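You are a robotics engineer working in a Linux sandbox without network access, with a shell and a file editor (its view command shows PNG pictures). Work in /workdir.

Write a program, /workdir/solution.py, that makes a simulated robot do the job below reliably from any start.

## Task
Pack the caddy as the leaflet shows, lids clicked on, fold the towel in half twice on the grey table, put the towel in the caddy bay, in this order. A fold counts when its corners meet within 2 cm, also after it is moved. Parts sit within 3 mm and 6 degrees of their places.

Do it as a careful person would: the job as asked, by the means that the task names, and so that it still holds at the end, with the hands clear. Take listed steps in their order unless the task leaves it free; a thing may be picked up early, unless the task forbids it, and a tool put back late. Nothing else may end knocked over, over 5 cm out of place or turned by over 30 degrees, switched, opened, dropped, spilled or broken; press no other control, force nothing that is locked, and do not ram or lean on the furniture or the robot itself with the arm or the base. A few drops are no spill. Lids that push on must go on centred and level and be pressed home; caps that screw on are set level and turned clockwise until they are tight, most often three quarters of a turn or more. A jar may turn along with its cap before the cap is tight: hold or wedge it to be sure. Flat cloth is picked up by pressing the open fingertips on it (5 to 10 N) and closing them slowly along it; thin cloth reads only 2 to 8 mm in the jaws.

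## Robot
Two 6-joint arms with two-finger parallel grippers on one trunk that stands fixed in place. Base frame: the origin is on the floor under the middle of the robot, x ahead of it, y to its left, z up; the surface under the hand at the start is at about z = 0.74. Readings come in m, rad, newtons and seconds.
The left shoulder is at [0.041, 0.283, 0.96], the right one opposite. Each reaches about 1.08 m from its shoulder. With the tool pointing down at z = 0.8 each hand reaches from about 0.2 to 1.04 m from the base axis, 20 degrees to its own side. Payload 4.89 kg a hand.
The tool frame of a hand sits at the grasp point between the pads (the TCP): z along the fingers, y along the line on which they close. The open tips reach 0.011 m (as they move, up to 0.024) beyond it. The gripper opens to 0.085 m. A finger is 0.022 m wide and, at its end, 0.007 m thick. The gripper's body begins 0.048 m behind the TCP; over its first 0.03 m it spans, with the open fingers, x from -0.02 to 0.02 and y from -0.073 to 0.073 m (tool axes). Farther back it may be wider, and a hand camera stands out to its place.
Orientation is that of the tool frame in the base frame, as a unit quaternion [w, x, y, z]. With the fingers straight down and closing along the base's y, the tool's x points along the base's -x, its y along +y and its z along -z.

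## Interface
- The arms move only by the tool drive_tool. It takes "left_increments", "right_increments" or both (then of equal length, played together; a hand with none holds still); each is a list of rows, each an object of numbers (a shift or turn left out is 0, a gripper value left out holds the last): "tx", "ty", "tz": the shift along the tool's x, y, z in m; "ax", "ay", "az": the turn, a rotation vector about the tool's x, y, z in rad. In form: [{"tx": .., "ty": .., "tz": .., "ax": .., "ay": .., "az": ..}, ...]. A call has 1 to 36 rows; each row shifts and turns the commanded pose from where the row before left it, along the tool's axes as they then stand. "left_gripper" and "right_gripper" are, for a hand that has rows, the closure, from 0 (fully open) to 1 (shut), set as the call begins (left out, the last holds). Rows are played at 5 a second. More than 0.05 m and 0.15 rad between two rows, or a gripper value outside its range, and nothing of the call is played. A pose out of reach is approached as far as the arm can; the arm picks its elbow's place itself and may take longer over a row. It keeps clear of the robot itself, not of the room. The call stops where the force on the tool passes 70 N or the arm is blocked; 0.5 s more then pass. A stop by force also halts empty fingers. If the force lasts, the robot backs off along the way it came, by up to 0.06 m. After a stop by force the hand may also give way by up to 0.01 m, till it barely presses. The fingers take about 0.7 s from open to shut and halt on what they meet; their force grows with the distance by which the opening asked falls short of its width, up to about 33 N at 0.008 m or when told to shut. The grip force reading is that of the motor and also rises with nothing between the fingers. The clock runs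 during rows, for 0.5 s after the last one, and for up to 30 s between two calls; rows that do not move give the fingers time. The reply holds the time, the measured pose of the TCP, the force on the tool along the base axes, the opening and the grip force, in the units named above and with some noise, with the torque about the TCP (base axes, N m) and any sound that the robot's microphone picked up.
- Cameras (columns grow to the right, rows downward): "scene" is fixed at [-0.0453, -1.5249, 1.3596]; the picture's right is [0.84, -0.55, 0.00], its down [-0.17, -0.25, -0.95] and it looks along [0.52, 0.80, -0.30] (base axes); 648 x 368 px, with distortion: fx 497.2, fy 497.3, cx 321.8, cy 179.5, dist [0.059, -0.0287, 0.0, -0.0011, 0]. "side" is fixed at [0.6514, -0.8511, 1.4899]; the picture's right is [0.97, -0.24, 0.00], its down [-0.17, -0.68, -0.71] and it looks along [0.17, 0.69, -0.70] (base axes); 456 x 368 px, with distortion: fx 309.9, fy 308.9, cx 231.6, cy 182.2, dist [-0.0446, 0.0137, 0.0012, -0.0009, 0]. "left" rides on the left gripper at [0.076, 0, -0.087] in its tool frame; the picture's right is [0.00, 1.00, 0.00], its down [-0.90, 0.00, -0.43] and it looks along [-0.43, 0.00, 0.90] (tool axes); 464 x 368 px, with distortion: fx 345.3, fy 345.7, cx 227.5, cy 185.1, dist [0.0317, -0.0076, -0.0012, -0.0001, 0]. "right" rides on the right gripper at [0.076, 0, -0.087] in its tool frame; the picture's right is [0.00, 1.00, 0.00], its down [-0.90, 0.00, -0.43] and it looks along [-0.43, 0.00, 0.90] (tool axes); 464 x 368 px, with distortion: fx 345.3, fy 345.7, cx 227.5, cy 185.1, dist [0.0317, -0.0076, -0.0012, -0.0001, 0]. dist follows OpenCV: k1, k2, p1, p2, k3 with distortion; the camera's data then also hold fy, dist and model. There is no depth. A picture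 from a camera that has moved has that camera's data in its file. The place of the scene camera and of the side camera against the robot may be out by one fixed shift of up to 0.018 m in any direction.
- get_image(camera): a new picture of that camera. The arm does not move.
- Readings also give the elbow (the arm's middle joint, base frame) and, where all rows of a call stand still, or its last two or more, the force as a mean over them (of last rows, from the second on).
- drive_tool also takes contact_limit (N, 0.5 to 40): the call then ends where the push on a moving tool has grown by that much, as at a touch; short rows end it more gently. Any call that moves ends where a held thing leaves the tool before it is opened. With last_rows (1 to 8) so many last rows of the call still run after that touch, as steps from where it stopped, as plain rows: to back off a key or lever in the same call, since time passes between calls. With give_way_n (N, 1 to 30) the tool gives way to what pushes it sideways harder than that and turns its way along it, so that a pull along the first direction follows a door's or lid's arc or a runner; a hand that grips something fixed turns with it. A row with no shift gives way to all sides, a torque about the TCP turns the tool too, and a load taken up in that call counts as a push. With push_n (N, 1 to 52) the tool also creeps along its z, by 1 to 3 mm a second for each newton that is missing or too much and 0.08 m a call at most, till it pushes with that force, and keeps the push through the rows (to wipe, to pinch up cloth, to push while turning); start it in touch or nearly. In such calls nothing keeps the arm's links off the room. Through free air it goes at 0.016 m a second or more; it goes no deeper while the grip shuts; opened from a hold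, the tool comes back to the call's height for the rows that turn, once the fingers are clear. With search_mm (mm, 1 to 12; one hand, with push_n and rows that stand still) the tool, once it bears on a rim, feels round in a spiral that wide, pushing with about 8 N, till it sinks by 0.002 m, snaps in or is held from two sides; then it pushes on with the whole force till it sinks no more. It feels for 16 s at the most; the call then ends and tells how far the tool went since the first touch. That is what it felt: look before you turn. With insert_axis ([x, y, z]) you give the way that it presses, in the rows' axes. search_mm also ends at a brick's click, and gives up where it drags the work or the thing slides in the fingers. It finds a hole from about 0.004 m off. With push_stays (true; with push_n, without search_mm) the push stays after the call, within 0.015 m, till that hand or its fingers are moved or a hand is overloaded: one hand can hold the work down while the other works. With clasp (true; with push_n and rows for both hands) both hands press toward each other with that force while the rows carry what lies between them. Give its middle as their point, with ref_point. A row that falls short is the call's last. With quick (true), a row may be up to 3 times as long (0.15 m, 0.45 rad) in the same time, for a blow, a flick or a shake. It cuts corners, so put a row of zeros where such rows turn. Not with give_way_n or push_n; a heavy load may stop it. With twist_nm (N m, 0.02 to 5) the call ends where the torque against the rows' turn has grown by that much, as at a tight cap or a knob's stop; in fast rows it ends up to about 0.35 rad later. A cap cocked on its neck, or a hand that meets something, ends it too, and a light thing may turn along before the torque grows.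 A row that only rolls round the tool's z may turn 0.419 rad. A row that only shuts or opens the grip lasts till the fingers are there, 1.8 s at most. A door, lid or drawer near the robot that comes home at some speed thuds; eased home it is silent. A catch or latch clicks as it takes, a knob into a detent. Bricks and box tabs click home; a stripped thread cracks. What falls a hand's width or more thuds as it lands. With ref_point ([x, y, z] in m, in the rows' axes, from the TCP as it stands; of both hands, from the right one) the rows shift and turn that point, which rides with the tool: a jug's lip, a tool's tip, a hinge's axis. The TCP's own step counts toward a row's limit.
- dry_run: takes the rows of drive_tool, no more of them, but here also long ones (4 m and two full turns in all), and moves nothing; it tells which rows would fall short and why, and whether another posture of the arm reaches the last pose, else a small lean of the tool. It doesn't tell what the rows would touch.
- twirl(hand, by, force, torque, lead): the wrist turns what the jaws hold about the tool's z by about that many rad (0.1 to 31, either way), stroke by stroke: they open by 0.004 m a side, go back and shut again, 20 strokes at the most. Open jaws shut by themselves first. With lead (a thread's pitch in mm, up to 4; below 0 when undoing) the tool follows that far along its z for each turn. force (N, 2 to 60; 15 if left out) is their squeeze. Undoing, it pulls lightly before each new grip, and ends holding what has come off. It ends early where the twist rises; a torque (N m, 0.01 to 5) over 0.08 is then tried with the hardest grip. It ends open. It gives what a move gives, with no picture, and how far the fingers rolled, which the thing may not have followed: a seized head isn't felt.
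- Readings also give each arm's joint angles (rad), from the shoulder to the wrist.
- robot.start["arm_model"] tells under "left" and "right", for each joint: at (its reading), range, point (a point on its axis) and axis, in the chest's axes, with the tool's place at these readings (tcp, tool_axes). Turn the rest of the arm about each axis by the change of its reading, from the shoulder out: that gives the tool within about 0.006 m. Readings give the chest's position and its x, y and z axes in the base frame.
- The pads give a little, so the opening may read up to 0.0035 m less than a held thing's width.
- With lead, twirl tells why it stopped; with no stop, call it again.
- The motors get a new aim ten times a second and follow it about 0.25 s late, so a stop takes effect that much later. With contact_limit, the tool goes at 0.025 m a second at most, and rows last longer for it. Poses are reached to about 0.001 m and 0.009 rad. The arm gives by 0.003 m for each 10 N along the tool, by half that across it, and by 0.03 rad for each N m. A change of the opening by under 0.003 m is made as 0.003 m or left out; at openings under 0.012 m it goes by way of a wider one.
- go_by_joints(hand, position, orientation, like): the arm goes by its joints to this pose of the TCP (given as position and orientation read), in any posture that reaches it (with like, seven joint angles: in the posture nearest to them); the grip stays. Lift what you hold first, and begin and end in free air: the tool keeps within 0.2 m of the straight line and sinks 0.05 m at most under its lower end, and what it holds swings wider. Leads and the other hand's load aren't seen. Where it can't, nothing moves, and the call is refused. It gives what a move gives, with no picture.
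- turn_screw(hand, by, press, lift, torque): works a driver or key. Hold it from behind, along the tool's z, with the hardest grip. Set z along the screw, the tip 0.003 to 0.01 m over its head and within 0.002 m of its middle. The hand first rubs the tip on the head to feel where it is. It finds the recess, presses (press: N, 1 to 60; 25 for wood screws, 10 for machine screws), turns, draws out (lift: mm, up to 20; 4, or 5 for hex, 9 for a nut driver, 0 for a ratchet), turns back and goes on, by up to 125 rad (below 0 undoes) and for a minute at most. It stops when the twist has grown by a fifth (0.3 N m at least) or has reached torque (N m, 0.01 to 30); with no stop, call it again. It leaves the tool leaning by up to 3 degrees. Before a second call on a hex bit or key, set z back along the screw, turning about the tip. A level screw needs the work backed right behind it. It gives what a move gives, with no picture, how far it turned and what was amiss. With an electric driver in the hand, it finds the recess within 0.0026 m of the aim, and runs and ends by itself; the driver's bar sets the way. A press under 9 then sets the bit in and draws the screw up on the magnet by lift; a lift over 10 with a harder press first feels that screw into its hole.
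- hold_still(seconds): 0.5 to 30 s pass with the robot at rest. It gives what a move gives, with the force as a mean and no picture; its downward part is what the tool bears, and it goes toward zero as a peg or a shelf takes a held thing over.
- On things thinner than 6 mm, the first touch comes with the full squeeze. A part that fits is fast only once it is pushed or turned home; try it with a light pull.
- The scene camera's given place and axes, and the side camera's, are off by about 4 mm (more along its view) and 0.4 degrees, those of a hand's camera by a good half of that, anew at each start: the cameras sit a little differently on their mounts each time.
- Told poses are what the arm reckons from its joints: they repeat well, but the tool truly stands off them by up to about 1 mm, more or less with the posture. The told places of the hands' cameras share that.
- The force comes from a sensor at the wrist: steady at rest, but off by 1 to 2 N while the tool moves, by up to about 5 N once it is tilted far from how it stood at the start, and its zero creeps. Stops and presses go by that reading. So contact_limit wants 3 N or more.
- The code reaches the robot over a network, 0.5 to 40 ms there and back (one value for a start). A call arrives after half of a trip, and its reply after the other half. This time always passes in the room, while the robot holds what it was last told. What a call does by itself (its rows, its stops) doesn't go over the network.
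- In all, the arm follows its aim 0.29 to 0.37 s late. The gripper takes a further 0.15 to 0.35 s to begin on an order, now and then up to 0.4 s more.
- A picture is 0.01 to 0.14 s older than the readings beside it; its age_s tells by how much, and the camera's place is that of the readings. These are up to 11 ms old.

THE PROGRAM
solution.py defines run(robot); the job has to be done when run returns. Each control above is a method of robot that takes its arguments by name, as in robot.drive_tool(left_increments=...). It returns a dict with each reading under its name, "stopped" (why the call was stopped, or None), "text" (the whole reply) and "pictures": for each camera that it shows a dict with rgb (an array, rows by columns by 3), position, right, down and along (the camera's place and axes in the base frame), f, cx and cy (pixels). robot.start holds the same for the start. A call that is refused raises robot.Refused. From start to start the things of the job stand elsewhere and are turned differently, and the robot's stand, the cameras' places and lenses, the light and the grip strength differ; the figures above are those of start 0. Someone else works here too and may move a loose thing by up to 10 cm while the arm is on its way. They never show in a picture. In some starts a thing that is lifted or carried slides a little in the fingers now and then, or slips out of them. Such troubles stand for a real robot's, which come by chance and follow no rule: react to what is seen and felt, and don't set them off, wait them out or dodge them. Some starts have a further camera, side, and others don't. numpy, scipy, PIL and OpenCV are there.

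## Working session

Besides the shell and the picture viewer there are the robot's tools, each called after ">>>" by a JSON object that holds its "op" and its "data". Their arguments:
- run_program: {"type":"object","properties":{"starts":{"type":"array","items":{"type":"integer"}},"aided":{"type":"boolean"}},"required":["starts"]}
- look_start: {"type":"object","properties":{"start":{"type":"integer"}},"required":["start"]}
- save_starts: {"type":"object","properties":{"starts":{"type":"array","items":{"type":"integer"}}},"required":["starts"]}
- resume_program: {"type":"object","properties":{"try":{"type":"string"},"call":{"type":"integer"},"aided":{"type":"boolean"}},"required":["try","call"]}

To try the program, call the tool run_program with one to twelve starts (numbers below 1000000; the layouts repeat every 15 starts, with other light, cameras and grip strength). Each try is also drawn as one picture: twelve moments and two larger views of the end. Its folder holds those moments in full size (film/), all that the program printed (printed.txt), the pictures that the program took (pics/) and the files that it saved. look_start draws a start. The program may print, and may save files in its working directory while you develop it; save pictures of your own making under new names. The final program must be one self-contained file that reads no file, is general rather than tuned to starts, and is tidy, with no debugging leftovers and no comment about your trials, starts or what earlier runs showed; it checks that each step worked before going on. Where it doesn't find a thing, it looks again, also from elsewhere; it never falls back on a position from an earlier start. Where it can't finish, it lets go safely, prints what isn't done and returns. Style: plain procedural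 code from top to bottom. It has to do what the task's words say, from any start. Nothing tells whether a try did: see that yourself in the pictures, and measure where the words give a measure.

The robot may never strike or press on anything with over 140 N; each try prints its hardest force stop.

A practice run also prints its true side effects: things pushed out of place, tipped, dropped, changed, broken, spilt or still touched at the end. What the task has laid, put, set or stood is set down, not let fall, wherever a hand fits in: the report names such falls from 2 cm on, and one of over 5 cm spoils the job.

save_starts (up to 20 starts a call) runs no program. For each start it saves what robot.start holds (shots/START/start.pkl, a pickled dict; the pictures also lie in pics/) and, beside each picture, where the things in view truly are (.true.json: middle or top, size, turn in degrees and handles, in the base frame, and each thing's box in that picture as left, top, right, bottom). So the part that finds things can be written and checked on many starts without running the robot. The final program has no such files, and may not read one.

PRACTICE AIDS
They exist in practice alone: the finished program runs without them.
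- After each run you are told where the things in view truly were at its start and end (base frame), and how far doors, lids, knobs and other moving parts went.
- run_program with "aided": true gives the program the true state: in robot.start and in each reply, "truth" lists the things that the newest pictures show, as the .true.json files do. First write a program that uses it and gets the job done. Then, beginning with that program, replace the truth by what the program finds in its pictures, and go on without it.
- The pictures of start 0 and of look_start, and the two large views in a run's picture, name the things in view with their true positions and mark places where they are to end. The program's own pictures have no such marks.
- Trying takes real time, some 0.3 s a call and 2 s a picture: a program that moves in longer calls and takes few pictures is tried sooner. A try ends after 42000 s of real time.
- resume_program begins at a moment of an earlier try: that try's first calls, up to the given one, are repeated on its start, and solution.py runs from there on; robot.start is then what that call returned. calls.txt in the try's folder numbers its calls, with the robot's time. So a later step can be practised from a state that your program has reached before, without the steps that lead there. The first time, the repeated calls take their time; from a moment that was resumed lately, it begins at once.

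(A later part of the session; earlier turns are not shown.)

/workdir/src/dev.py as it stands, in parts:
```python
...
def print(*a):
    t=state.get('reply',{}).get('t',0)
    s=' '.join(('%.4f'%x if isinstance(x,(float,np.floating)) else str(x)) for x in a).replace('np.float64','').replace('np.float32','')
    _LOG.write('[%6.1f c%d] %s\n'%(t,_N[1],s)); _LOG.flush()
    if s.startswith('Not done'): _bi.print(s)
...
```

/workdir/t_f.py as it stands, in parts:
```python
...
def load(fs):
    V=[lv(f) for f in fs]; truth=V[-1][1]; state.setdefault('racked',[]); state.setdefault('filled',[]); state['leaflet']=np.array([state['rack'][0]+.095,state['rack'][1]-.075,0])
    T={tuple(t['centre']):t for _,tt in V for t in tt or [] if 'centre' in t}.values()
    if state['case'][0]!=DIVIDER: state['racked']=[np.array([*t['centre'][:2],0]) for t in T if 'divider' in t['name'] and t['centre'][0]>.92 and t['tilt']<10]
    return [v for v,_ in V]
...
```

```bash
cd /workdir; grep -v "stops so far" runs/024_start114/log.txt | awk '/green|red|yellow|orange|track|watch/' | cut -c1-170 | sed -n 1,120p
```

```text
[  23.7 c17] read_leaflet -> ['red', 'yellow', 'green', 'orange']
[  44.9 c31] track [ 0.     -0.0003  0.0007] 63 0.8889
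[  72.3 c46] track [ 0.0001  0.0004 -0.0011] 57 0.9474
[ 101.1 c63] track [-0.0009 -0.0005  0.0023] 61 0.9508
[ 125.5 c75] sight ('bottle', 'red') -> [ 0.8567 -0.0637  0.    ]
[ 134.6 c81] pick ('bottle', 'red') -> True
[ 145.1 c84] track [-0.0001  0.0004  0.0016] 50 0.9608
[ 153.0 c89] bottle off red [-0.0004  0.0012] 0.5446
[ 160.9 c94] sight ('bottle', 'yellow') -> [ 0.9233 -0.2723  0.    ]
[ 169.7 c100] pick ('bottle', 'yellow') -> True
[ 177.1 c102] track [ 0.0003 -0.0001 -0.003 ] 64 0.9846
[ 184.8 c107] bottle off yellow [-0.0017  0.0013] 0.5149
[ 192.8 c112] sight ('bottle', 'green') -> [ 0.9942 -0.1191  0.    ]
[ 201.6 c118] pick ('bottle', 'green') -> True
[ 215.3 c121] track [-0.0003 -0.0004  0.0028] 27 0.8519
[ 223.2 c126] bottle off green [0.0009 0.0015] 0.4867
[ 230.8 c131] sight ('bottle', 'orange') -> [1.0163 0.0109 0.    ]
[ 239.7 c137] pick ('bottle', 'orange') -> True
[ 260.1 c141] track [0. 0. 0.] 0 0.0000
[ 267.7 c146] bottle off orange [ 0.0005 -0.0022] 0.5500
[ 284.4 c160] bottle off orange [0.0017 0.0005] 0.4694
[ 294.1 c165] sight ('lid', 'yellow') -> [ 0.7796 -0.0933  0.    ]
[ 297.7 c167] sight ('lid', 'yellow') -> [ 0.7983 -0.0762  0.    ]
[ 301.0 c169] sight ('lid', 'yellow') -> [ 0.7984 -0.076   0.    ]
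[ 310.1 c175] pick ('lid', 'yellow') -> True
[ 318.3 c177] track [-0.0002 -0.      0.0003] 17 0.9375
[ 345.5 c194] sight ('lid', 'green') -> [ 0.8225 -0.2758  0.    ]
[ 353.2 c199] pick ('lid', 'green') -> True
[ 360.1 c201] track [ 0.0001 -0.      0.0027] 20 0.8500
[ 388.2 c219] sight ('lid', 'orange') -> [ 0.6514 -0.223   0.    ]
[ 396.7 c225] pick ('lid', 'orange') -> True
[ 404.8 c227] track [0. 0. 0.] 23 0.0000
[ 429.7 c242] sight ('lid', 'red') -> [ 0.7226 -0.0122  0.    ]
[ 439.0 c248] pick ('lid', 'red') -> True
[ 446.6 c250] track [-0.      0.0003 -0.0003] 18 0.8333
[ 466.7 c263] track [-0.0004  0.0001  0.0003] 108 0.9815
[ 466.7 c263] bottle off red [0.0001 0.0014] 0.5739
[ 466.7 c263] bottle off yellow [-0.0017  0.0013] 0.4880
[ 466.7 c263] bottle off green [0.0002 0.002 ] 0.6230
[ 466.7 c263] bottle off orange [0.003  0.0008] 0.8231
[ 522.1 c304] track [ 0.0003 -0.0001  0.0002] 107 0.9815
[ 522.1 c304] bottle off red [0.0001 0.0013] 0.5926
[ 522.1 c304] bottle off yellow [ 0.0036 -0.    ] 0.4711
[ 522.1 c304] bottle off green [-0.0011  0.0015] 0.6179
[ 522.1 c304] bottle off orange [ 0.0043 -0.0007] 0.8244
[ 576.7 c344] track [-0.      0.0002  0.0003] 109 0.9633
[ 576.7 c344] bottle off red [-0.      0.0011] 0.6147
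[ 576.7 c344] bottle off yellow [-0.0029 -0.0009] 0.4959
[ 576.7 c344] bottle off green [ 0.0028 -0.0026] 0.6218
[ 576.7 c344] bottle off orange [ 0.0045 -0.0001] 0.7778
[ 632.2 c386] track [-0.0014  0.0003 -0.0063] 108 0.9720
[ 632.2 c386] bottle off red [0.0002 0.0017] 0.5345
[ 632.2 c386] bottle off yellow [0.0045 0.0001] 0.4531
[ 632.2 c386] bottle off green [-0.0017  0.0001] 0.5887
[ 632.2 c386] bottle off orange [-0.0036  0.0012] 0.8359
[ 644.0 c393] sight ('stopwatch', 'black') -> [ 0.885  -0.7686  2.8547]
[ 652.1 c398] pick ('stopwatch', 'black') -> True
[ 660.2 c400] watch in hand [-0.      0.0008 -0.0104] 1.0000
[ 669.9 c406] watch short 0.0000 0.0003 [ 0.5 -0.5  0.4]
[ 672.6 c409] sight ('stopwatch', 'black') -> [ 0.6889 -0.6605  0.0108]
[ 676.9 c411] track [-0.0003 -0.0002 -0.0001] 102 0.9320
[ 676.9 c411] watch off [0.0001 0.0001 0.0021]
```

```bash
cd /workdir; cat tc.py; python3 tc.py 024 113 | cut -c1-230 | head -150
```

```text
import sys,re
run=sys.argv[1]
for s in sys.argv[2].split(','):
    L=open(f'runs/{run}_start{s}/log.txt').read().split('PACKED')[-1].splitlines()
    print('==',s); n=0
    lo,hi=(int(x) for x in sys.argv[3].split('-')) if len(sys.argv)>3 else (0,9999)
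    for l in L:
        m=re.match(r'\[ *[\d.]+ c(\d+)\] *(.*)',l)
        if not m or not lo<=int(m[1])<=hi: continue
        t=m[2].replace('array(','').replace(')','').replace('(','')
        if t.startswith('holding'):
            v=re.findall(r"'(\w)\w+', ([\d.]+), \[([^\]]*)\]",t); t='   h '+' '.join(f"{a}{float(b)*1000:.1f}[{','.join(str(round(float(x))) for x in c.split(','))}]" for a,b,c in v)
            print(t,end=''); continue
        if t.startswith(('heap corners','triangle corners','variant','!')) and len(sys.argv)<5: continue
        t=re.sub(r'(\d\.\d{3})\d+',r'\1',t).replace(', ',',').replace('PEEK ','')
        t=re.sub(r' +',' ',t); t=re.sub(r' open [\d.]+','',t)
        print('\n'+m[1],t[:170],end='')
    print()
== 113

357 survey [[853,314,3],[873,160,2],[771,122,43],[618,298,3]] d [155,213,236,116,290,237] top 57 tips []
357 near corners [0.62 0.298] [0.679 0.141] 0.167 area 0.425
359 close look [1.635 0.377]
362 pressed 0.003 [-0.4 -0.4 2.9]
367 pinched [[853,314,3],[873,160,2],[771,123,44],[651,280,2]] d [155,212,205,116,252,202] top 57 tips [[652,281,2]]   h l5.3[0,1,4]   h l5.3[0,0,-2]   h l5.3[0,-1,-1]
373 trailed [[848,18,3],[705,-31,3],[653,217,3],[825,399,40]] d [151,279,383,253,448,253] top 51 tips [[824,399,40]]
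373 trail length 0.445 [ 0.707 -0.031]
375 close look [-0.458 1.291]
378 pressed 0.004 [ 0.9 -1.6 2.4]
383 pinched [[847,18,3],[712,7,3],[653,217,3],[825,399,40]] d [135,278,383,218,410,253] top 51 tips [[824,398,40],[713,8,2]]   h r3.9[1,0,4] l5.3[0,-1,0]   h r3.9[1,0,0] l5.3[0,-1,-1]   h r3.9[1,0,0] l5.3[1,0,0]
386 hang2 [[611,0,-103],[516,-91,111],[455,136,-30],[517,313,110]] d [251,219,390,274,404,234] top 122 tips [[516,312,109],[516,-90,111]]   h r3.9[0,0,0] l5.3[0,0,0]
388 draped [[657,-4,3],[855,-89,12],[743,119,8],[856,312,13]] d [216,150,374,236,401,224] top 42 tips [[855,312,12],[856,-88,11]]   h l5.3[0,0,-1]
398 close look [0.564 1.152]
401 pressed 0.003 [-0.1 -0.5 2. ]
406 pinched [[691,22,2],[863,-99,3],[750,124,8],[859,332,10]] d [210,118,353,250,431,235] top 49 tips [[691,24,2]]   h l4.8[-1,-1,6]   h l4.5[1,1,-2]   h l4.5[1,-1,0]
412 trailed [[822,402,41],[748,169,9],[756,-72,8],[749,146,3]] d [247,480,269,241,24,218] top 51 tips [[820,402,42]]
412 trail length 0.478 [ 0.76 -0.073]
414 close look [-2.095 1.476]
417 pressed 0.004 [ 0.6 -1. 2.6]
422 pinched [[821,403,41],[748,169,8],[763,-38,15],[749,147,3]] d [247,446,269,208,23,186] top 51 tips [[820,402,42],[769,-36,3]]   h r3.6[1,-2,5] l4.5[0,-1,-1]   h r3.1[1,-1,0] l4.5[0,-1,-1]   h r3.1[1,0,0] l4.5[0,0,0]
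425 hang2 [[517,313,109],[410,222,-104],[510,-92,125],[497,9,-101]] d [255,405,370,401,230,248] top 125 tips [[516,312,110],[515,-90,111]]   h r3.1[1,-1,1] l4.5[0,0,0]
427 draped [[856,313,11],[615,221,6],[851,-91,26],[659,5,3]] d [258,404,366,392,220,216] top 26 tips [[856,312,13],[856,-89,12]]   h l4.5[0,0,-2]
432 beneath False 0.256
434 close look [ 3.617 -0.198]
437 pressed 0.004 [ 0.3 -0.3 2.8]
442 pinched [[855,313,18],[654,213,9],[855,-111,9],[658,7,3]] d [225,424,364,381,206,230] top 28 tips [[855,312,20],[655,213,3]]   h r6.4[-1,0,4] l4.5[0,0,-1]   h r2.0[1,-1,0] l4.5[0,0,-1]   h r2.0[1,-1,0] l4.5[0,0,-1]
445 hang2 [[515,125,286],[515,-87,295],[481,-110,-111],[480,160,-102]] d [212,463,391,408,469,270] top 295 tips [[516,127,286],[516,-87,288]]   h r2.0[0,-1,0] l4.5[0,0,0]
447 draped [[945,125,12],[958,-88,16],[580,-97,-35],[573,178,-12]] d [213,430,377,382,469,276] top 21 tips [[947,126,13],[959,-87,9]]
451 near corners [0.572 0.171] [ 0.58 -0.093] 0.264 area 0.937
453 hem corners {'left': [0.563 ,0.175],'right': [ 0.561 ,-0.101]}
454 hem [[970,153,14],[960,-107,11],[584,-96,-36],[575,178,-14]] d [260,462,397,379,480,275] top 14 tips []
462 hem corners {'left': [0.562,0.175],'right': [ 0.563,-0.102]}
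463 hem [[973,156,13],[966,-109,11],[583,-98,-30],[574,176,-14]] d [265,467,400,385,485,275] top 13 tips []
465 under [[973,156,13],[966,-109,11],[592,-98,-31],[575,176,-15]] d [265,460,399,377,485,275] top 13 tips []
472 clasped [[973,156,13],[966,-109,11],[606,-91,17],[571,161,33]] d [265,442,403,360,479,255] top 33 tips [[594,141,24],[595,-68,24]]   h r3.6[0,2,1] l2.8[2,-1,-1]   h r3.1[1,0,0] l2.8[0,0,-1]   h r3.1[1,0,0] l2.8[0,-1,0]
475 hang2 [[541,158,-104],[497,-106,-116],[514,-108,273],[516,143,307]] d [268,462,412,389,491,253] top 307 tips [[516,123,281],[516,-83,280]]   h r3.1[0,-1,0] l2.8[0,0,0]
477 draped [[585,148,-9],[586,-125,-1],[963,-108,24],[959,145,58]] d [273,458,380,378,464,255] top 58 tips [[963,123,33],[964,-83,33]]   h r3.1[1,1,1] l2.8[2,-1,-1]
480 lower corners [[0.577,0.151],[0.583,-0.126]]
481 back [[585,148,-9],[586,-125,-1],[615,-108,47],[594,144,74]] d [273,264,84,59,279,254] top 74 tips [[611,123,54],[611,-83,55]]   h r3.1[1,0,0] l2.8[0,-1,0]   h r3.1[1,0,0] l2.8[0,0,-1]
484 hang2 [[525,158,-107],[506,-112,-116],[514,-108,274],[515,142,306]] d [271,465,413,390,493,252] top 306 tips [[515,122,280],[516,-82,280]]   h r3.1[0,0,0] l2.8[0,0,-1]
486 draped [[586,158,-10],[580,-115,-8],[956,-108,25],[958,146,57]] d [273,457,378,378,464,256] top 57 tips [[962,125,32],[956,-83,33]]   h r3.1[0,0,1] l2.8[2,0,0]
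489 lower corners [[0.576,0.160],[0.574,-0.117]]
490 back [[586,158,-10],[580,-115,-9],[614,-108,47],[594,144,75]] d [273,273,87,66,273,254] top 75 tips [[611,124,55],[611,-83,54]]   h r3.1[0,1,0] l2.8[2,0,0]
492 over [[585,158,-9],[580,-115,-8],[619,-109,24],[585,143,38]] d [273,271,49,51,262,255] top 38 tips [[610,122,28],[614,-83,28]]
494 opened [[585,158,-9],[580,-115,-8],[613,-109,9],[578,146,24]] d [273,269,36,38,263,258] top 30 tips []
498 fold1 [[585,159,-9],[580,-115,-8],[613,-109,9],[575,152,3]] d [274,270,17,38,267,264] top 29 tips []
498 rectangle [0.21 0.281 0.208 0.280] ledges [0. 0.030] angle 0.364
498 Trying again: the towel's corners don't meet
504 survey [[585,159,-9],[580,-115,-8],[613,-109,9],[575,152,3]] d [274,270,17,38,267,264] top 29 tips []
504 near corners [0.576 0.152] [ 0.579 -0.113] 0.265 area 0.510
506 close look [-2.278 -1.416]
509 pressed 0.006 [ 0. -0.3 2.4]
515 pinched [[585,159,-9],[580,-115,-8],[613,-109,9],[577,153,4]] d [274,270,16,38,268,265] top 29 tips [[753,133,4]]   h l5.3[0,1,4]   h l3.6[1,0,-2]   h l3.6[0,0,0]
521 trailed [[682,302,3],[771,117,10],[771,146,3],[710,288,24]] d [205,180,38,30,182,156] top 53 tips [[822,396,37]]
521 trail length 0.283 [0.771 0.118]
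526 close look [1. 1.523]
529 pressed 0.006 [-0.2 -0.7 2.6]
535 pinched [[681,301,3],[767,149,24],[771,156,1],[712,289,22]] d [176,171,38,24,150,147] top 47 tips [[771,158,4]]   h l4.5[0,-1,6]   h l3.1[0,1,-2]   h l2.8[0,-1,-1]
541 trailed [[857,244,3],[817,399,63],[751,32,8],[724,-50,9]] d [171,237,323,377,462,86] top 63 tips [[822,400,40]]
541 trail length 0.460 [ 0.725 -0.05 ]
543 close look [-0. 0.523]
546 pressed 0.004 [ 0.4 -0.3 2.5]
551 pinched [[857,244,3],[817,399,63],[752,34,8],[728,-14,12]] d [171,235,289,375,426,54] top 63 tips [[822,399,40],[728,-12,3]]   h r4.8[0,-3,4] l2.8[0,0,-1]   h r2.5[1,0,0] l2.8[0,0,0]   h r2.5[1,0,0] l2.8[0,-1,0]
554 hang2 [[499,233,-102],[511,316,134],[520,-4,63],[517,-90,121]] d [250,290,393,328,406,104] top 134 tips [[515,313,111],[516,-90,110]]   h r2.5[0,0,1] l2.8[0,0,0]
556 draped [[658,238,7],[852,313,35],[613,21,7],[856,-88,23]] d [210,222,382,378,401,267] top 35 tips [[856,311,11],[856,-89,13]]   h l2.8[0,0,-1]
561 beneath True 0.207
563 close look [ 3.313 -0.692]
566 pressed 0.004 [ 0.2 -0.4 3. ]
571 pinched [[693,224,10],[851,319,42],[612,23,8],[858,-98,8]] d [187,217,362,382,418,274] top 42 tips [[856,311,20],[696,222,3]]   h r3.6[0,-1,5] l2.8[0,0,-1]   h r3.6[1,0,-1] l2.8[0,0,0]   h r3.6[1,1,0] l2.8[0,-2,0]
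574 hang2 [[516,-86,297],[513,130,310],[584,175,-32],[462,-57,-95]] d [216,425,397,352,449,270] top 310 tips [[516,125,286],[517,-87,288]]   h r3.6[0,1,0] l2.8[0,-1,1]
576 draped [[959,-86,20],[942,132,35],[671,220,5],[581,-41,15]] d [219,420,381,287,401,276] top 35 tips [[947,126,12],[962,-86,12]]
580 near corners [0.67 0.217] [ 0.582 -0.042] 0.274 area 0.871
580 Trying again: the towel doesn't lie open
586 survey [[983,-107,3],[964,143,3],[671,220,5],[581,-40,15]] d [251,452,408,303,425,275] top 29 tips []
588 close look [-4.545 2.669]
590 pressed 0.021 [1.9 0.3 0.3]
596 pinched [[981,-108,4],[964,143,3],[671,220,5],[581,-40,15]] d [252,451,406,303,425,275] top 29 tips [[950,-81,21]]   h l0.0[1,0,-1]
596 Trying again: the towel isn't in the fingers
603 survey [[981,-108,4],[964,143,3],[671,220,5],[581,-40,15]] d [252,451,406,303,425,275] top 29 tips []
603 near corners [0.671 0.218] [ 0.582 -0.042] 0.274 area 0.872
605 close look [-4.473 2.442]
608 pressed 0.009 [1.3 0.1 2.1]
614 pinched [[982,-113,4],[962,142,5],[671,220,5],[580,-40,15]] d [256,456,409,301,423,276] top 28 tips [[950,-81,9]]   h l0.0[1,0,-1]
614 Trying again: the towel isn't in the fingers
621 survey [[982,-112,4],[961,141,4],[671,220,5],[580,-40,15]] d [254,455,409,301,422,276] top 29 tips []
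621 near corners [0.670 0.217] [ 0.581 -0.041] 0.273 area 0.877
623 close look [-9.885 -3.821]
626 pressed 0.013 [ 1.2 -0.3 2.1]
632 pinched [[982,-111,4],[952,135,10],[671,220,5],[580,-40,15]] d [248,454,408,294,411,276] top 29 tips [[964,98,10]]   h l5.9[0,1,6]   h l3.9[0,0,-2]   h l3.9[0,-1,0]
638 trailed [[778,213,4],[850,385,46],[855,72,3],[645,36,6]] d [191,161,221,316,407,213] top 55 tips [[820,401,41]]
638 trail length 0.409 [0.623 0.042]
643 close look [-8.925 6.111]
646 pressed 0.006 [-0.1 0. 2.6]
652 pinched [[778,211,3],[845,457,18],[854,71,3],[653,42,10]] d [255,159,210,386,457,203] top 34 tips [[644,71,5]]   h l6.7[0,-2,4]   h l5.9[1,0,-1]   h l6.4[0,0,-1]
658 trailed [[733,120,3],[772,-31,4],[631,348,3],[798,404,41]] d [156,250,294,404,437,180] top 66 tips [[825,399,41]]
658 trail length 0.432 [ 0.777 -0.031]
660 close look [-4.083 0.583]
663 pressed 0.004 [ 0.2 -1.4 3.5]
668 pinched [[734,121,3],[782,3,11],[631,348,3],[797,404,41]] d [128,249,292,377,402,179] top 66 tips [[825,399,41],[783,6,3]]   h r3.9[0,-2,4] l6.4[0,-1,0]   h r3.9[1,0,0] l6.4[0,0,-1]   h r3.6[1,0,0] l5.9[0,-1,-1]
671 hang2 [[522,6,-109],[515,-91,122],[423,234,-54],[493,328,111]] d [251,255,391,381,420,202] top 136 tips [[515,312,111],[516,-92,112]]   h r3.6[0,0,0] l5.9[0,0,0]
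673 draped [[660,12,4],[855,-87,22],[663,236,3],[835,328,13]] d [219,224,361,376,416,195] top 38 tips [[856,310,14],[856,-88,12]]   h l5.9[0,0,-1]
678 beneath True 0.204
680 close look [ 3.404 -0.120]
683 pressed 0.004 [-0.4 -0.8 3.3]
688 pinched [[660,17,4],[857,-97,3],[704,228,2],[829,317,18]] d [228,216,345,359,415,154] top 44 tips [[856,311,20],[706,228,3]]   h r4.8[-1,1,4] l5.9[0,0,-2]   h r4.5[1,0,0] l6.4[0,-1,-1]
690 Trying again: the towel slipped or caught: stopped in row 14 right hand: the held thing left the tool; the commanded pose is now the measured one
701 survey [[774,121,3],[787,-55,8],[661,104,3],[742,270,3]] d [177,114,152,203,328,185] top 47 tips []
703 close look [-1.938 -5.891]
706 pressed 0.011 [ 0.8 -0.1 3.2]
712 pinched [[773,120,3],[787,-55,8],[660,104,3],[754,271,3]] d [176,114,152,204,328,192] top 47 tips [[830,184,9]]   h l7.3[1,2,5]   h l5.9[1,0,-2]   h l5.9[0,-1,-1]
718 trailed [[771,179,15],[814,143,3],[731,169,9],[789,340,6]] d [57,42,162,87,199,181] top 58 tips [[820,399,40]]
718 trail length 0.283 [0.772 0.12 ]
723 close look [-6.571 -1.142]
726 pressed 0.009 [-0.5 0.1 2.4]
732 pinched [[771,179,15],[818,147,2],[731,169,9],[788,337,3]] d [58,42,159,90,192,178] top 53 tips [[788,151,8]]   h l4.5[1,-2,4]   h l4.5[1,0,-2]   h l4.5[0,-1,0]
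738 trailed [[690,275,3],[828,359,25],[806,243,3],[788,-14,3]] d [163,120,305,120,376,258] top 61 tips [[820,399,40]]
738 trail length 0.415 [ 0.79 -0.015]
743 close look [-1.857 2.666]
746 pressed 0.003 [ 0.4 -1.1 2.6]
751 pinched [[690,275,3],[824,350,8],[806,241,3],[795,23,2]] d [154,121,273,111,328,218] top 37 tips [[792,25,2]]   h l5.3[1,-2,5]   h l5.3[1,0,-2]   h l5.3[0,-1,0]
757 trailed [[767,24,3],[713,-10,3],[851,168,23],[827,396,40]] d [64,168,379,226,423,230] top 50 tips [[823,397,39]]
757 trail length 0.422 [ 0.712 -0.01 ]
759 close look [1.095 0.714]
762 pressed 0.006 [ 0.1 -0.3 3.4]
768 pinched [[759,26,3],[702,27,3],[851,169,23],[827,396,40]] d [57,171,378,207,391,229] top 50 tips [[823,397,39],[703,29,4]]   h r5.6[2,-2,4] l5.3[0,0,-1]   h r5.3[1,0,0] l5.3[1,0,-1]   h r5.3[0,0,0] l5.3[0,-1,0]
771 hang2 [[577,-10,14],[516,-92,110],[663,220,5],[520,310,111]] d [140,246,339,361,402,199] top 122 tips [[516,313,110],[516,-91,109]]   h r5.3[0,0,1] l5.3[0,0,0]
773 draped [[778,-14,3],[855,-92,13],[667,227,3],[859,307,12]] d [110,265,331,370,399,208] top 39 tips [[856,311,12],[855,-91,13]]   h l5.3[0,0,-2]
778 beneath True 0.204
780 close look [ 2.750 -1.360]
783 pressed 0.004 [-0.1 -0.6 3.4]
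788 pinched [[776,-13,3],[864,-102,3],[705,214,3],[861,310,22]] d [125,238,335,354,412,184] top 39 tips [[856,311,20],[708,215,3]]   h r3.9[-1,0,5] l5.3[1,0,-1]   h r3.6[0,-1,0] l5.3[0,0,-1]   h r3.6[0,2,1] l5.3[0,-3,-1]
791 hang2 [[444,44,-23],[449,-41,-89],[515,-87,288],[518,122,288]] d [108,345,329,385,416,209] top 299 tips [[516,127,287],[516,-87,287]]   h r3.6[0,2,0] l5.3[1,-2,1]
793 draped [[643,76,10],[578,-60,12],[961,-89,14],[949,119,13]] d [151,358,309,384,412,208] top 27 tips [[947,125,11],[963,-88,13]]
797 near corners [0.632 0.137] [ 0.581 -0.06 ] 0.203 area 0.756
797 Trying again: the towel doesn't lie open
803 survey [[644,76,10],[579,-59,13],[986,-110,11],[951,131,5]] d [150,389,312,410,418,244] top 38 tips []
803 near corners [0.632 0.137] [ 0.580 -0.059 ] 0.202 area 0.756
805 close look [-15.089 -4.371]
808 pressed 0.011 [1.1 0.5 2.5]
814 pinched [[644,76,10],[579,-59,13],[986,-106,12],[933,124,15]] d [150,387,293,410,399,236] top 29 tips [[945,96,6]]   h l4.5[2,2,2]   h l3.9[1,0,-2]   h l3.9[0,-1,0]
820 trailed [[716,185,3],[678,-4,3],[794,219,3],[848,405,57]] d [193,85,262,251,446,201] top 57 tips [[823,399,40]]
820 trail length 0.427 [ 0.679 -0.003]
822 close look [-0.277 0.222]
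825 pressed 0.004 [ 0.2 -1.3 3.2]
830 pinched [[716,186,3],[699,27,2],[794,220,3],[848,405,57]] d [160,85,261,215,410,200] top 57 tips [[823,399,40],[701,27,3]]   h r5.3[-1,-2,5] l3.9[1,0,0]   h r5.3[1,0,0] l3.9[1,0,-1]   h r5.3[0,0,1] l3.9[0,-1,0]
833 hang2 [[530,49,-94],[517,-90,110],[521,210,-98],[540,306,126]] d [247,161,338,365,397,244] top 126 tips [[516,312,109],[516,-89,109]]   h r4.8[0,1,1] l3.9[0,0,2]
835 draped [[670,35,3],[857,-90,14],[644,232,3],[881,307,25]] d [225,199,345,386,398,250] top 35 tips [[855,312,11],[857,-90,14]]   h l3.9[0,0,-1]
840 beneath True 0.222
```

```bash
cd /workdir; sed -n 1,5p runs/024_start114/calls.txt | cut -c1-300; sed -n 263,305p runs/024_start114/calls.txt | cut -c1-260; ls runs/024_start114/*.pkl | sed -n 45,80p; grep -n "c2[6-9][0-9]\]\|c3[0-8][0-9]\]" runs/024_start114/log.txt | cut -c1-220 | head -50
```

```text
1 2.3 s drive_tool
2 3.7 s drive_tool
3 3.8 s get_image
4 7.4 s drive_tool
5 7.4 s get_image
263 466.7 s get_image
264 469.9 s drive_tool
265 471.4 s drive_tool
266 473.8 s drive_tool
267 475.7 s drive_tool
268 477.0 s drive_tool
269 478.0 s drive_tool
270 479.1 s drive_tool
271 480.1 s drive_tool
272 481.5 s drive_tool
273 482.9 s drive_tool
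274 484.2 s drive_tool
275 485.2 s drive_tool
276 486.1 s drive_tool
277 488.3 s drive_tool
278 489.4 s drive_tool
279 490.4 s drive_tool
280 491.4 s drive_tool
281 492.9 s drive_tool
282 494.1 s drive_tool
283 495.2 s drive_tool
284 496.2 s drive_tool
285 497.3 s drive_tool
286 498.4 s drive_tool
287 499.8 s drive_tool
288 500.9 s drive_tool
289 501.9 s drive_tool
290 502.8 s drive_tool
291 505.0 s drive_tool
292 506.1 s drive_tool
293 507.1 s drive_tool
294 508.2 s drive_tool
295 510.2 s drive_tool
296 511.5 s drive_tool
297 512.5 s drive_tool
298 513.6 s drive_tool
299 514.6 s drive_tool
300 516.0 s drive_tool
301 517.2 s drive_tool
302 518.5 s drive_tool
303 522.1 s drive_tool
304 522.2 s get_image
305 525.5 s drive_tool
runs/024_start114/169_right_pick.pkl
runs/024_start114/177_right_click_lid.pkl
runs/024_start114/190_left_locate.pkl
runs/024_start114/192_right_view_from.pkl
runs/024_start114/194_right_pick.pkl
runs/024_start114/201_right_click_lid.pkl
runs/024_start114/215_left_locate.pkl
runs/024_start114/217_right_view_from.pkl
runs/024_start114/219_right_pick.pkl
runs/024_start114/227_right_click_lid.pkl
runs/024_start114/238_left_locate.pkl
runs/024_start114/240_right_view_from.pkl
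runs/024_start114/242_right_pick.pkl
runs/024_start114/250_right_click_lid.pkl
runs/024_start114/263_right_view_from.pkl
runs/024_start114/304_right_view_from.pkl
runs/024_start114/344_right_view_from.pkl
runs/024_start114/386_right_view_from.pkl
runs/024_start114/387_left_locate.pkl
runs/024_start114/389_right_view_from.pkl
runs/024_start114/391_right_view_from.pkl
runs/024_start114/393_right_pick.pkl
runs/024_start114/400_right_stow_watch.pkl
runs/024_start114/409_right_stow_watch.pkl
runs/024_start114/411_right_view_from.pkl
runs/024_start114/413_right_towel_on_table.pkl
runs/024_start114/414_left_towel_on_table.pkl
runs/024_start114/416_left_survey.pkl
runs/024_start114/419_left_edge_near.pkl
runs/024_start114/432_right_trail.pkl
runs/024_start114/435_right_edge_near.pkl
runs/024_start114/453_right_lay_triangle.pkl
runs/024_start114/455_right_edge_near.pkl
runs/024_start114/472_left_survey.pkl
runs/024_start114/474_right_survey.pkl
runs/024_start114/491_left_first_fold.pkl
72:[ 466.7 c263] track [-0.0004  0.0001  0.0003] 108 0.9815
73:[ 466.7 c263] bottle off red [0.0001 0.0014] 0.5739
74:[ 466.7 c263] bottle off yellow [-0.0017  0.0013] 0.4880
75:[ 466.7 c263] bottle off green [0.0002 0.002 ] 0.6230
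76:[ 466.7 c263] bottle off orange [0.003  0.0008] 0.8231
77:[ 522.1 c304] track [ 0.0003 -0.0001  0.0002] 107 0.9815
78:[ 522.1 c304] bottle off red [0.0001 0.0013] 0.5926
79:[ 522.1 c304] bottle off yellow [ 0.0036 -0.    ] 0.4711
80:[ 522.1 c304] bottle off green [-0.0011  0.0015] 0.6179
81:[ 522.1 c304] bottle off orange [ 0.0043 -0.0007] 0.8244
82:[ 576.7 c344] track [-0.      0.0002  0.0003] 109 0.9633
83:[ 576.7 c344] bottle off red [-0.      0.0011] 0.6147
84:[ 576.7 c344] bottle off yellow [-0.0029 -0.0009] 0.4959
85:[ 576.7 c344] bottle off green [ 0.0028 -0.0026] 0.6218
86:[ 576.7 c344] bottle off orange [ 0.0045 -0.0001] 0.7778
87:[ 632.2 c386] track [-0.0014  0.0003 -0.0063] 108 0.9720
88:[ 632.2 c386] bottle off red [0.0002 0.0017] 0.5345
89:[ 632.2 c386] bottle off yellow [0.0045 0.0001] 0.4531
90:[ 632.2 c386] bottle off green [-0.0017  0.0001] 0.5887
91:[ 632.2 c386] bottle off orange [-0.0036  0.0012] 0.8359
```

```bash
cd /workdir; cat > t_cb.py <<'EOF'
import re,sys,glob,numpy as np
for run in sys.argv[1].split(','):
  for f in sorted(glob.glob(f'runs/{run}_start*/log.txt')):
    L=open(f).read().split('\n'); rounds={}
    for l in L:
        m=re.search(r'c(\d+)\] bottle off (\w+) \[([^\]]*)\]',l)
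        if m: rounds.setdefault(int(m[1]),[]).append(np.round(np.array(m[3].split(),float)*1000,1).tolist())
    R=[v for k,v in rounds.items() if len(v)==4]
    print(f.split('/')[1])
    for i,r in enumerate(R): print('    ',' '.join('(%4.1f %4.1f)%s'%(*p,'*' if np.hypot(*p)>1.7 else ' ') for p in r))
EOF
python3 t_cb.py 022,024
```

```text
022_start100
     (-0.6  2.3)* (-1.0  0.0)  (-1.7 -0.8)* (-2.4 -2.1)*
     ( 1.1  0.6)  (-1.0  0.2)  (-0.9  1.4)  ( 0.7 -1.0) 
022_start101
     ( 0.5  0.2)  (-0.7  0.9)  (-1.8 -0.4)* (-1.2 -0.5) 
     ( 0.3  0.2)  (-0.7  0.9)  (-0.0  0.8)  (-1.2 -0.3) 
022_start102
     ( 0.4  0.1)  (-2.2 -0.7)* ( 1.4 -0.4)  (-1.7  0.1)*
     (-0.2 -0.3)  ( 0.2  0.1)  ( 1.6 -0.3)  (-1.7  0.2)*
022_start103
     (-0.1  1.3)  ( 1.1  0.1)  (-0.4  0.5)  ( 0.5 -0.2) 
022_start104
     (-0.2 -0.9)  ( 1.5 -0.2)  (-0.4  2.1)* (-0.7  2.2)*
     ( 1.4  0.4)  ( 1.5 -0.0)  ( 0.1 -0.3)  ( 1.6 -1.1)*
     ( 1.2  0.1)  ( 1.4 -0.2)  ( 0.3 -0.2)  (-1.1 -0.8) 
022_start105
     ( 1.1 -0.4)  (-0.6 -0.2)  (-0.0 -0.2)  (-0.2  2.0)*
     ( 1.4 -0.3)  (-0.6  0.0)  (-0.0 -0.2)  ( 0.2  0.7) 
022_start106
     ( 0.6 -0.5)  (-0.3 -0.4)  ( 1.4  0.1)  ( 1.2  1.6)*
     (-0.1 -0.7)  (-0.5 -0.3)  ( 1.0  0.3)  (-0.5  1.2) 
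022_start107
     ( 1.0  0.8)  ( 0.1  0.6)  ( 0.6  1.3)  ( 0.5  1.6) 
022_start96
     (-0.3  0.4)  ( 0.6  1.9)* ( 0.1  2.3)* ( 1.5  1.0)*
     ( 0.1  0.4)  (-0.4  0.6)  (-1.0 -0.1)  (-0.7 -0.0) 
022_start97
     ( 0.9  2.2)* (-0.2  0.3)  ( 1.2  0.5)  ( 2.2 -0.4)*
     (-0.5  0.5)  (-0.4  0.0)  ( 1.0  0.4)  (-0.7 -0.3) 
022_start98
     ( 2.0  1.1)* (-0.2 -0.2)  ( 1.2  1.0)  (-1.4  0.9) 
     ( 0.1 -0.3)  (-0.3 -0.3)  ( 1.2  1.1)  (-1.8  1.1)*
     ( 0.1 -0.1)  (-0.4 -0.3)  ( 1.0  1.1)  (-1.9 -0.6)*
     ( 0.1 -0.2)  (-0.3 -0.1)  ( 1.1  1.2)  ( 1.7  1.3)*
022_start99
     (-0.5  0.6)  (-1.9  0.1)* ( 1.0  0.5)  ( 1.7 -1.1)*
     ( 0.2  0.9)  (-0.2  1.7)* ( 1.2  0.3)  ( 0.0 -0.8) 
024_start108
     (-1.0  1.5)* (-1.0 -0.3)  (-1.8 -1.3)* ( 1.1  0.0) 
     ( 1.1  1.3)* (-1.0 -0.5)  (-0.9 -1.0)  ( 1.1 -0.2) 
     (-0.4 -0.6)  (-1.0 -0.3)  (-1.0 -0.7)  ( 0.9  0.0) 
024_start109
     (-1.1  0.9)  (-1.2  1.3)* ( 0.3  0.2)  (-1.5  0.6) 
     (-0.5  1.1)  (-0.8 -0.7)  ( 0.9  0.2)  (-1.0  0.5) 
024_start110
     (-0.4 -0.2)  (-1.8  0.8)* (-0.7 -0.2)  ( 1.1  3.6)*
     ( 0.8 -0.3)  ( 3.8 -0.2)* ( 0.1 -0.8)  ( 0.4 -1.0) 
     ( 0.8 -0.1)  (-4.1 -0.8)* ( 0.1 -0.6)  ( 0.4 -1.0) 
     ( 0.8 -0.3)  ( 1.6  0.3)  ( 0.1 -0.7)  ( 0.6 -1.1) 
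024_start111
     (-0.5  1.5)  (-1.9 -0.7)* ( 0.2  1.2)  ( 0.9  2.0)*
     (-0.4  1.7)* ( 1.0 -1.2)  ( 0.2  1.3)  ( 1.3 -0.2) 
     ( 0.4 -1.6)  ( 0.9 -1.2)  ( 0.3  1.4)  ( 1.0 -0.0) 
024_start112
     ( 0.8  1.2)  ( 0.6  1.4)  (-0.1 -0.1)  (-1.6  1.6)*
     ( 0.8  1.1)  ( 0.5  1.3)  (-0.3 -0.3)  (-0.2  0.4) 
024_start113
     ( 0.0 -1.6)  (-0.5 -1.3)  ( 0.0 -1.1)  (-0.8 -1.0) 
024_start114
     ( 0.1  1.4)  (-1.7  1.3)* ( 0.2  2.0)* ( 3.0  0.8)*
     ( 0.1  1.3)  ( 3.6 -0.0)* (-1.1  1.5)* ( 4.3 -0.7)*
     (-0.0  1.1)  (-2.9 -0.9)* ( 2.8 -2.6)* ( 4.5 -0.1)*
     ( 0.2  1.7)* ( 4.5  0.1)* (-1.7  0.1)* (-3.6  1.2)*
024_start115
     ( 0.7  3.3)* ( 0.1  1.6)  (-1.3  1.4)* (-0.1  1.6) 
     (-0.8  0.6)  (-0.2  1.5)  (-0.1 -0.8)  (-0.3  1.5) 
024_start116
     ( 0.4  0.3)  ( 0.7 -1.1)  ( 0.8  1.3)  ( 0.7 -0.3) 
024_start117
     ( 1.6 -0.0)  (-0.3 -0.5)  ( 0.6  0.3)  ( 0.3  0.1) 
024_start118
     ( 0.0  1.5)  (-0.6  0.3)  (-0.1  2.2)* (-0.7  0.6) 
     ( 0.0  1.6)  (-0.6  0.4)  (-1.0  0.8)  (-0.9  0.5) 
024_start119
     (-0.9  3.4)* (-0.9  1.0)  (-1.7  1.6)* ( 0.3  0.4) 
     ( 1.0  1.1)  (-0.8  0.9)  (-1.4  1.2)* ( 0.5  0.4) 
     ( 0.5  0.8)  (-0.8  0.9)  ( 1.5 -0.9)* ( 0.4  0.4) 
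     ( 0.9  1.0)  (-0.8  0.8)  (-0.7  0.2)  ( 0.2  0.6) 
```

```bash
cd /workdir; cat emb.py; python3 - <<'EOF'
import pickle
p,t,r,st=pickle.load(open('/workdir/runs/024_start114/304_right_view_from.pkl','rb'))
print([x for x in t if 'bottle' in x['name']][:1], [x for x in t if 'lid' in x['name']][:1]); print(r['text'][:900])
EOF
python3 tc.py 024 113 841-904 | cut -c1-230; python3 tc.py 024 115 | cut -c1-200 | head -90
```

```text
import sys,pickle,base64,zlib
st=pickle.load(open(sys.argv[1],'rb'))[3]; st.pop('truth',None)
print("import base64,zlib\n_ST=_pk.loads(zlib.decompress(base64.b64decode(%r)))"%base64.b64encode(zlib.compress(pickle.dumps(st))))
[{'name': 'sports bottle', 'centre': [0.842, -0.392, 0.814], 'size': [0.056, 0.056, 0.14], 'yaw': 28.0, 'tilt': 0, 'foot_top_z': [0.744, 0.884]}] [{'name': 'bottle lid', 'centre': [0.842, -0.392, 0.889], 'size': [0.048, 0.047, 0.034], 'yaw': 155.0, 'tilt': 0, 'foot_top_z': [0.872, 0.906]}]
t: 522.1
left_position: [0.6202, 0.2999, 1.2001]
left_orientation: [0.042, 0.3, 0.953, -0.012]
left_force: [-0.4, -0.2, -0.2]
left_mean force: [-0.29, -0.02, -0.44]
left_moment: [0.03, -0.07, 0.01]
left_opening: 0.0853
left_gripper_force: 0.0
left_joint angles: [-0.047, 0.115, 0.0, 1.323, 1.508, 1.52, -0.656]
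left_elbow: [0.109, 0.415, 1.3819]
right_position: [0.7147, -0.5057, 1.1004]
right_orientation: [0.0, 0.003, 1.0, -0.003]
right_force: [0.2, -0.9, -0.5]
right_mean force: [0.22, -0.83, -0.35]
right_moment: [0.14, 0.05, 0.02]
right_opening: 0.0853
right_gripper_force: 0.2
right_joint angles: [-0.333, 0.374, 0.0, 1.232, 1.607, 1.576, -0.325]
right_elbow: [0.2087, -0.4639, 1.356]
right joints allow a turn about the tool's z of: [3.316, -2.618]
chest position: [0.0, 0.0001, 0.9602]
chest axes: [[1.0, 0.0, 0.0], [0.0, 1.0, 0.0], [0.0, 0.0, 1.0]]
== 113

842 close look [ 2.656 -0.781 ]
845 pressed 0.004 [ 0. -0.8 2.8]
850 pinched [[671,39,3],[865,-87,3],[681,225,3],[882,320,32]] d [231,186,353,362,408,224] top 38 tips [[855,312,19],[682,224,3]]   h r4.8[-1,1,6] l3.9[1,0,-1]   h r4.8[1,-1,0] l3.9[0,0,-1]   h r4.5[0,3,1] l3.9[1,-4,0]
853 hang2 [[511,157,-7],[542,31,-83],[515,-84,289],[533,108,304]] d [150,382,316,390,395,193] top 304 tips [[515,124,288],[515,-86,289]]   h r4.5[-1,4,1] l4.5[-1,-4,6]
855 draped [[770,277,3],[613,52,8],[961,-87,14],[964,109,36]] d [274,411,259,375,357,197] top 36 tips [[948,127,17],[962,-89,14]]
859 near corners [0.769 0.274] [0.620 0.045 ] 0.273 area 0.689
859 Trying again: the towel doesn't lie open
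865 survey [[772,278,3],[612,54,7],[965,-82,13],[959,150,3]] d [275,409,227,378,360,232] top 46 tips []
865 near corners [0.768 0.274] [0.616 0.051] 0.269 area 0.688
867 close look [-4.212 5.666]
869 pressed 0.019 [1.7 0. 1. ]
875 pinched [[772,278,3],[612,54,7],[942,-62,5],[960,151,3]] d [275,380,227,350,361,214] top 44 tips [[951,-48,10]]   h l4.5[0,0,3]   h l2.5[1,0,-2]   h l2.5[0,-1,0]
881 trailed [[701,30,3],[780,8,16],[803,402,37],[706,230,5]] d [83,387,200,395,234,200] top 48 tips [[819,403,44]]
881 trail length 0.432 [ 0.707 -0.014]
883 close look [-0.666 0.666]
886 pressed 0.012 [-0.5 -1.4 3.3]
892 pinched [[701,42,2],[774,10,31],[803,402,37],[706,230,5]] d [85,376,188,393,232,200] top 48 tips [[819,403,44],[712,26,11]]   h r7.3[2,-2,4] l2.5[0,0,0]   h r6.4[1,0,0] l2.5[0,0,-1]   h r6.4[1,0,0] l2.5[0,-1,0]
895 hang2 [[504,-132,74],[577,-69,116],[502,318,102],[469,214,-117]] d [105,451,397,394,382,245] top 127 tips [[516,312,109],[516,-91,111]]   h r6.7[-2,0,6] l2.5[0,-1,2]
897 draped [[844,-145,3],[917,-79,11],[842,319,7],[633,213,5]] d [99,464,416,405,407,234] top 29 tips [[856,312,13],[857,-89,13]]   h l2.5[1,0,-1]
902 beneath False 0.244
904 close look [ 3.239 -1.224]
904 CAP reached
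904 wall 9223.472
== 115

389 survey [[842,454,3],[896,293,3],[783,316,38],[610,401,3]] d [170,154,238,121,306,196] top 56 tips []
389 near corners [0.614 0.406] [0.677 0.276] 0.144 area 0.434
391 close look [0.099 1.029]
394 pressed 0.006 [0.2 0. 1.9]
400 pinched [[849,457,3],[883,301,7],[784,316,38],[610,401,3]] d [160,159,245,105,291,197] top 56 tips [[889,323,4]]   h l4.8[2,0,6]   h l4.4[0,1,-1]   h l4.4[1,0,0]
406 trailed [[848,248,12],[799,413,43],[730,239,3],[713,7,5]] d [175,119,276,191,417,233] top 65 tips [[823,416,37]]
406 trail length 0.422 [0.714 0.008]
408 close look [0.625 0.458]
411 pressed 0.003 [-0.1 -0.3 1.8]
416 pinched [[848,249,12],[798,413,43],[731,241,3],[717,46,9]] d [174,118,242,189,377,196] top 65 tips [[822,416,38],[717,46,2]]   h r4.0[0,0,6] l4.4[0,0,0]   h r3.5[0,0,0] l4.4[0,0,-1]   h r2.9[0,0,0
419 hang2 [[565,241,-109],[492,336,116],[505,85,-89],[515,-69,117]] d [255,168,387,324,406,257] top 138 tips [[516,331,111],[516,-70,110]]   h r2.9[0,0,0] l4.4[0,0,1]
421 draped [[657,254,3],[831,339,17],[638,79,6],[854,-68,19]] d [194,176,378,324,408,262] top 39 tips [[855,331,12],[855,-69,12]]   h l4.4[1,0,-2]
426 beneath True 0.205
428 close look [ 3.226 -1.543]
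431 pressed 0.003 [-0.2 0.2 1.7]
436 pinched [[698,246,2],[831,330,26],[638,85,6],[864,-72,10]] d [159,172,359,313,404,275] top 46 tips [[855,331,19],[700,246,2]]   h r4.4[-2,1,6] l4.4[1,1,-1]   h r4.4[0,0,-1] l4.4[1,0,-1]   h r4.4[0
439 hang2 [[514,-69,287],[496,154,293],[508,24,50],[523,48,-65]] d [224,255,371,276,374,118] top 314 tips [[514,146,286],[515,-68,287]]   h r4.4[-1,2,0] l4.4[0,-2,2]
441 draped [[960,-67,11],[930,155,21],[781,42,25],[635,111,9]] d [224,210,371,187,299,162] top 42 tips [[949,145,15],[962,-67,12]]
445 near corners [0.649 0.133] [0.646 0.097] 0.036 area 0.461
445 Trying again: the towel doesn't lie open
451 survey [[969,-73,25],[976,161,3],[778,41,22],[635,111,9]] d [235,222,382,232,345,160] top 44 tips []
451 near corners [0.653 0.136] [0.647 0.095] 0.041 area 0.461
453 close look [-0.141 -0.692]
456 pressed 0.003 [1.4 0.9 2.7]
461 pinched [[969,-73,25],[976,161,3],[777,40,22],[667,108,13]] d [235,223,352,234,314,130] top 44 tips [[668,110,2]]   h l3.5[0,1,6]   h l2.4[1,1,-1]   h l2.4[1,0,0]
467 trailed [[763,166,3],[638,-26,4],[790,289,3],[820,418,51]] d [229,126,263,350,482,141] top 51 tips [[821,418,40]]
467 trail length 0.478 [ 0.639 -0.025]
469 close look [-0.285 0.285]
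472 pressed 0.003 [-0.5 -0.5 2.1]
477 pinched [[763,167,3],[650,10,4],[790,290,3],[820,418,51]] d [193,126,262,313,444,140] top 51 tips [[821,418,40],[651,11,2]]   h r4.4[-2,0,6] l2.4[1,1,0]   h r3.3[0,0,-1] l2.4[1,0,-1]   h r2.4[0,0,
480 hang2 [[532,41,-108],[516,-71,114],[528,243,-127],[515,332,121]] d [249,203,371,396,403,264] top 121 tips [[516,331,110],[516,-71,111]]   h r2.4[-1,0,0] l2.4[1,0,0]
482 draped [[618,27,7],[854,-69,15],[631,240,5],[855,331,23]] d [255,213,386,381,400,242] top 26 tips [[856,330,12],[855,-70,12]]   h l2.0[1,0,-1]
487 beneath False 0.234
489 close look [ 2.779 -0.548 ]
492 pressed 0.003 [ 0.3 -0.1 5.6]
497 pinched [[617,32,7],[862,-76,14],[672,229,7],[855,334,31]] d [268,205,385,359,410,212] top 31 tips [[856,330,21],[673,229,2]]   h r4.4[-2,0,5] l2.0[1,0,-1]   h r4.0[0,0,-1] l2.0[1,0,0]   h r4.0[0,
500 hang2 [[603,109,-82],[526,-77,-114],[516,-68,294],[514,146,296]] d [204,425,390,408,467,214] top 296 tips [[514,146,285],[516,-68,288]]   h r2.4[-1,0,0] l2.0[1,1,0]
502 draped [[588,10,-12],[572,-99,-17],[961,-69,20],[946,146,20]] d [110,383,384,392,449,216] top 20 tips [[946,146,9],[963,-68,15]]
506 near corners [0.562 0.091] [ 0.571 -0.089] 0.181 area 0.741
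506 Trying again: the towel doesn't lie open
512 survey [[588,10,-12],[573,-99,-18],[978,-64,3],[962,145,3]] d [110,397,398,407,460,210] top 19 tips []
514 close look [-6.238 -1.952]
517 pressed 0.006 [1.1 0.5 2.4]
523 pinched [[588,10,-12],[573,-99,-18],[978,-65,3],[954,133,11]] d [110,397,387,407,447,200] top 24 tips [[928,134,5]]   h l5.3[2,2,6]   h l5.3[1,1,-1]   h l5.3[1,0,0]
529 trailed [[774,131,3],[668,-7,5],[837,292,3],[844,428,44]] d [174,173,308,343,471,142] top 58 tips [[822,417,39]]
529 trail length 0.450 [ 0.668 -0.005]
531 close look [ 1.625 -0.5 ]
534 pressed 0.003 [-0.5 -1. 1.9]
539 pinched [[774,133,3],[675,30,11],[838,292,3],[844,428,44]] d [143,171,306,309,434,142] top 58 tips [[822,417,39],[673,31,3]]   h r4.0[-1,-1,5] l5.3[1,0,-1]   h r2.4[0,0,-1] l5.3[1,0,-1]   h r2.4[0
542 hang2 [[521,36,-117],[518,-69,121],[579,276,-77],[541,330,114]] d [260,250,374,402,400,202] top 128 tips [[516,332,110],[516,-71,112]]   h r2.4[0,0,0] l5.3[1,1,0]
544 draped [[616,44,6],[857,-68,19],[683,277,3],[880,328,15]] d [266,242,388,387,397,204] top 34 tips [[855,330,11],[855,-70,10]]   h l5.3[1,0,-2]
554 close look [-4.666 -1.735 ]
557 pressed 0.003 [0.6 0.8 2.2]
562 pinched [[615,51,6],[860,-74,6],[722,262,3],[847,369,3]] d [275,237,394,363,443,165] top 42 tips [[722,261,2]]   h l4.0[1,0,4]   h l3.5[1,1,-1]   h l3.5[1,0,-1]
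568 trailed [[650,-17,9],[779,202,3],[826,420,41],[904,296,3]] d [254,472,403,226,156,151] top 52 tips [[824,419,42]]
568 trail length 0.468 [ 0.652 -0.016]
570 close look [ 0.722 -0.388]
573 pressed 0.006 [-1. -0.6 2.5]
579 pinched [[671,12,16],[779,202,3],[826,420,42],[904,296,3]] d [219,437,368,226,156,152] top 52 tips [[824,419,42],[666,19,4]]   h r5.9[-2,0,3] l3.5[1,0,-1]   h r5.5[0,0,-1] l3.5[1,0,-1]   h r5.5[0,
582 hang2 [[523,-68,123],[516,36,-117],[519,332,111],[600,232,-106]] d [262,400,385,374,214,252] top 123 tips [[516,331,111],[516,-71,110]]   h r5.5[-1,0,1] l3.5[1,1,0]
584 draped [[861,-66,25],[621,27,3],[857,331,11],[650,242,6]] d [258,397,374,385,217,225] top 26 tips [[855,330,11],[855,-70,13]]   h l4.0[1,0,-2]
589 beneath True 0.211
591 close look [ 1.89 -1.674]
594 pressed 0.004 [-0.5 -0.6 1.6]
599 pinched [[860,-92,3],[617,35,3],[856,332,19],[692,232,10]] d [274,424,365,382,211,192] top 29 tips [[855,331,20],[696,232,2]]   h r4.0[-1,1,6] l4.0[1,1,-2]   h r4.0[0,0,-1] l3.5[1,0,-1]   h r4.0[0
602 hang2 [[532,-70,-96],[513,-18,-11],[519,144,286],[516,-70,299]] d [101,438,395,338,314,214] top 299 tips [[517,145,286],[517,-68,288]]   h r3.5[-2,1,0] l3.5[0,0,2]
604 draped [[575,-41,1],[666,-12,3],[949,144,11],[957,-68,22]] d [96,417,384,323,297,212] top 33 tips [[946,145,11],[961,-66,11]]
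608 near corners [0.617 0.103] [ 0.575 -0.037 ] 0.146 area 0.637
608 Trying again: the towel doesn't lie open
614 survey [[575,-41,1],[666,-12,3],[944,163,3],[986,-85,3]] d [96,422,413,328,328,252] top 36 tips []
614 near corners [0.618 0.104] [ 0.577 -0.038] 0.148 area 0.639
616 close look [-1.271 -4.569]
619 pressed 0.006 [0.4 0.1 2.2]
625 pinched [[577,-38,2],[667,-10,3],[944,163,3],[986,-85,3]] d [94,418,412,327,328,252] top 37 tips [[643,74,4]]   h l5.9[0,1,2]   h l4.4[1,1,-2]   h l4.4[1,0,0]
631 trailed [[702,372,3],[769,358,5],[785,47,18],[755,93,3]] d [68,336,284,312,265,57] top 52 tips [[820,419,39]]
631 trail length 0.372 [0.79 0.047]
636 close look [-4.5 3.416]
639 pressed 0.006 [1. 0.5 2.4]
645 pinched [[701,373,3],[767,357,4],[778,78,30],[755,96,3]] d [68,306,282,280,261,40] top 42 tips [[782,88,4]]   h l4.0[0,1,7]   h l3.3[1,0,-2]   h l3.3[1,0,0]
651 trailed [[664,15,3],[839,153,6],[818,419,68],[708,271,9]] d [223,437,260,274,176,194] top 68 tips [[824,418,40]]
651 trail length 0.433 [0.67 0.012]
653 close look [-2.518 1.407]
656 pressed 0.010 [-1.4 -0.6 2.2]
662 pinched [[690,43,9],[839,154,6],[818,419,68],[708,271,8]] d [186,402,229,273,176,194] top 68 tips [[824,418,40],[692,44,9]]   h r6.4[-1,-2,5] l3.3[1,0,-1]   h r4.4[0,0,-1] l3.3[1,0,-2]   h r4.0[0,
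665 hang2 [[516,-72,111],[534,6,-70],[511,335,137],[472,245,-107]] d [198,408,387,389,250,263] top 137 tips [[516,331,110],[515,-71,111]]   h r4.0[-2,1,4] l2.9[1,-1,-1]
667 draped [[858,-70,15],[698,0,3],[851,334,39],[634,236,8]] d [175,405,379,369,245,240] top 39 tips [[855,330,11],[856,-70,15]]   h l2.9[1,0,-2]
672 beneath False 0.241
674 close look [ 3.646 -0.757]
```

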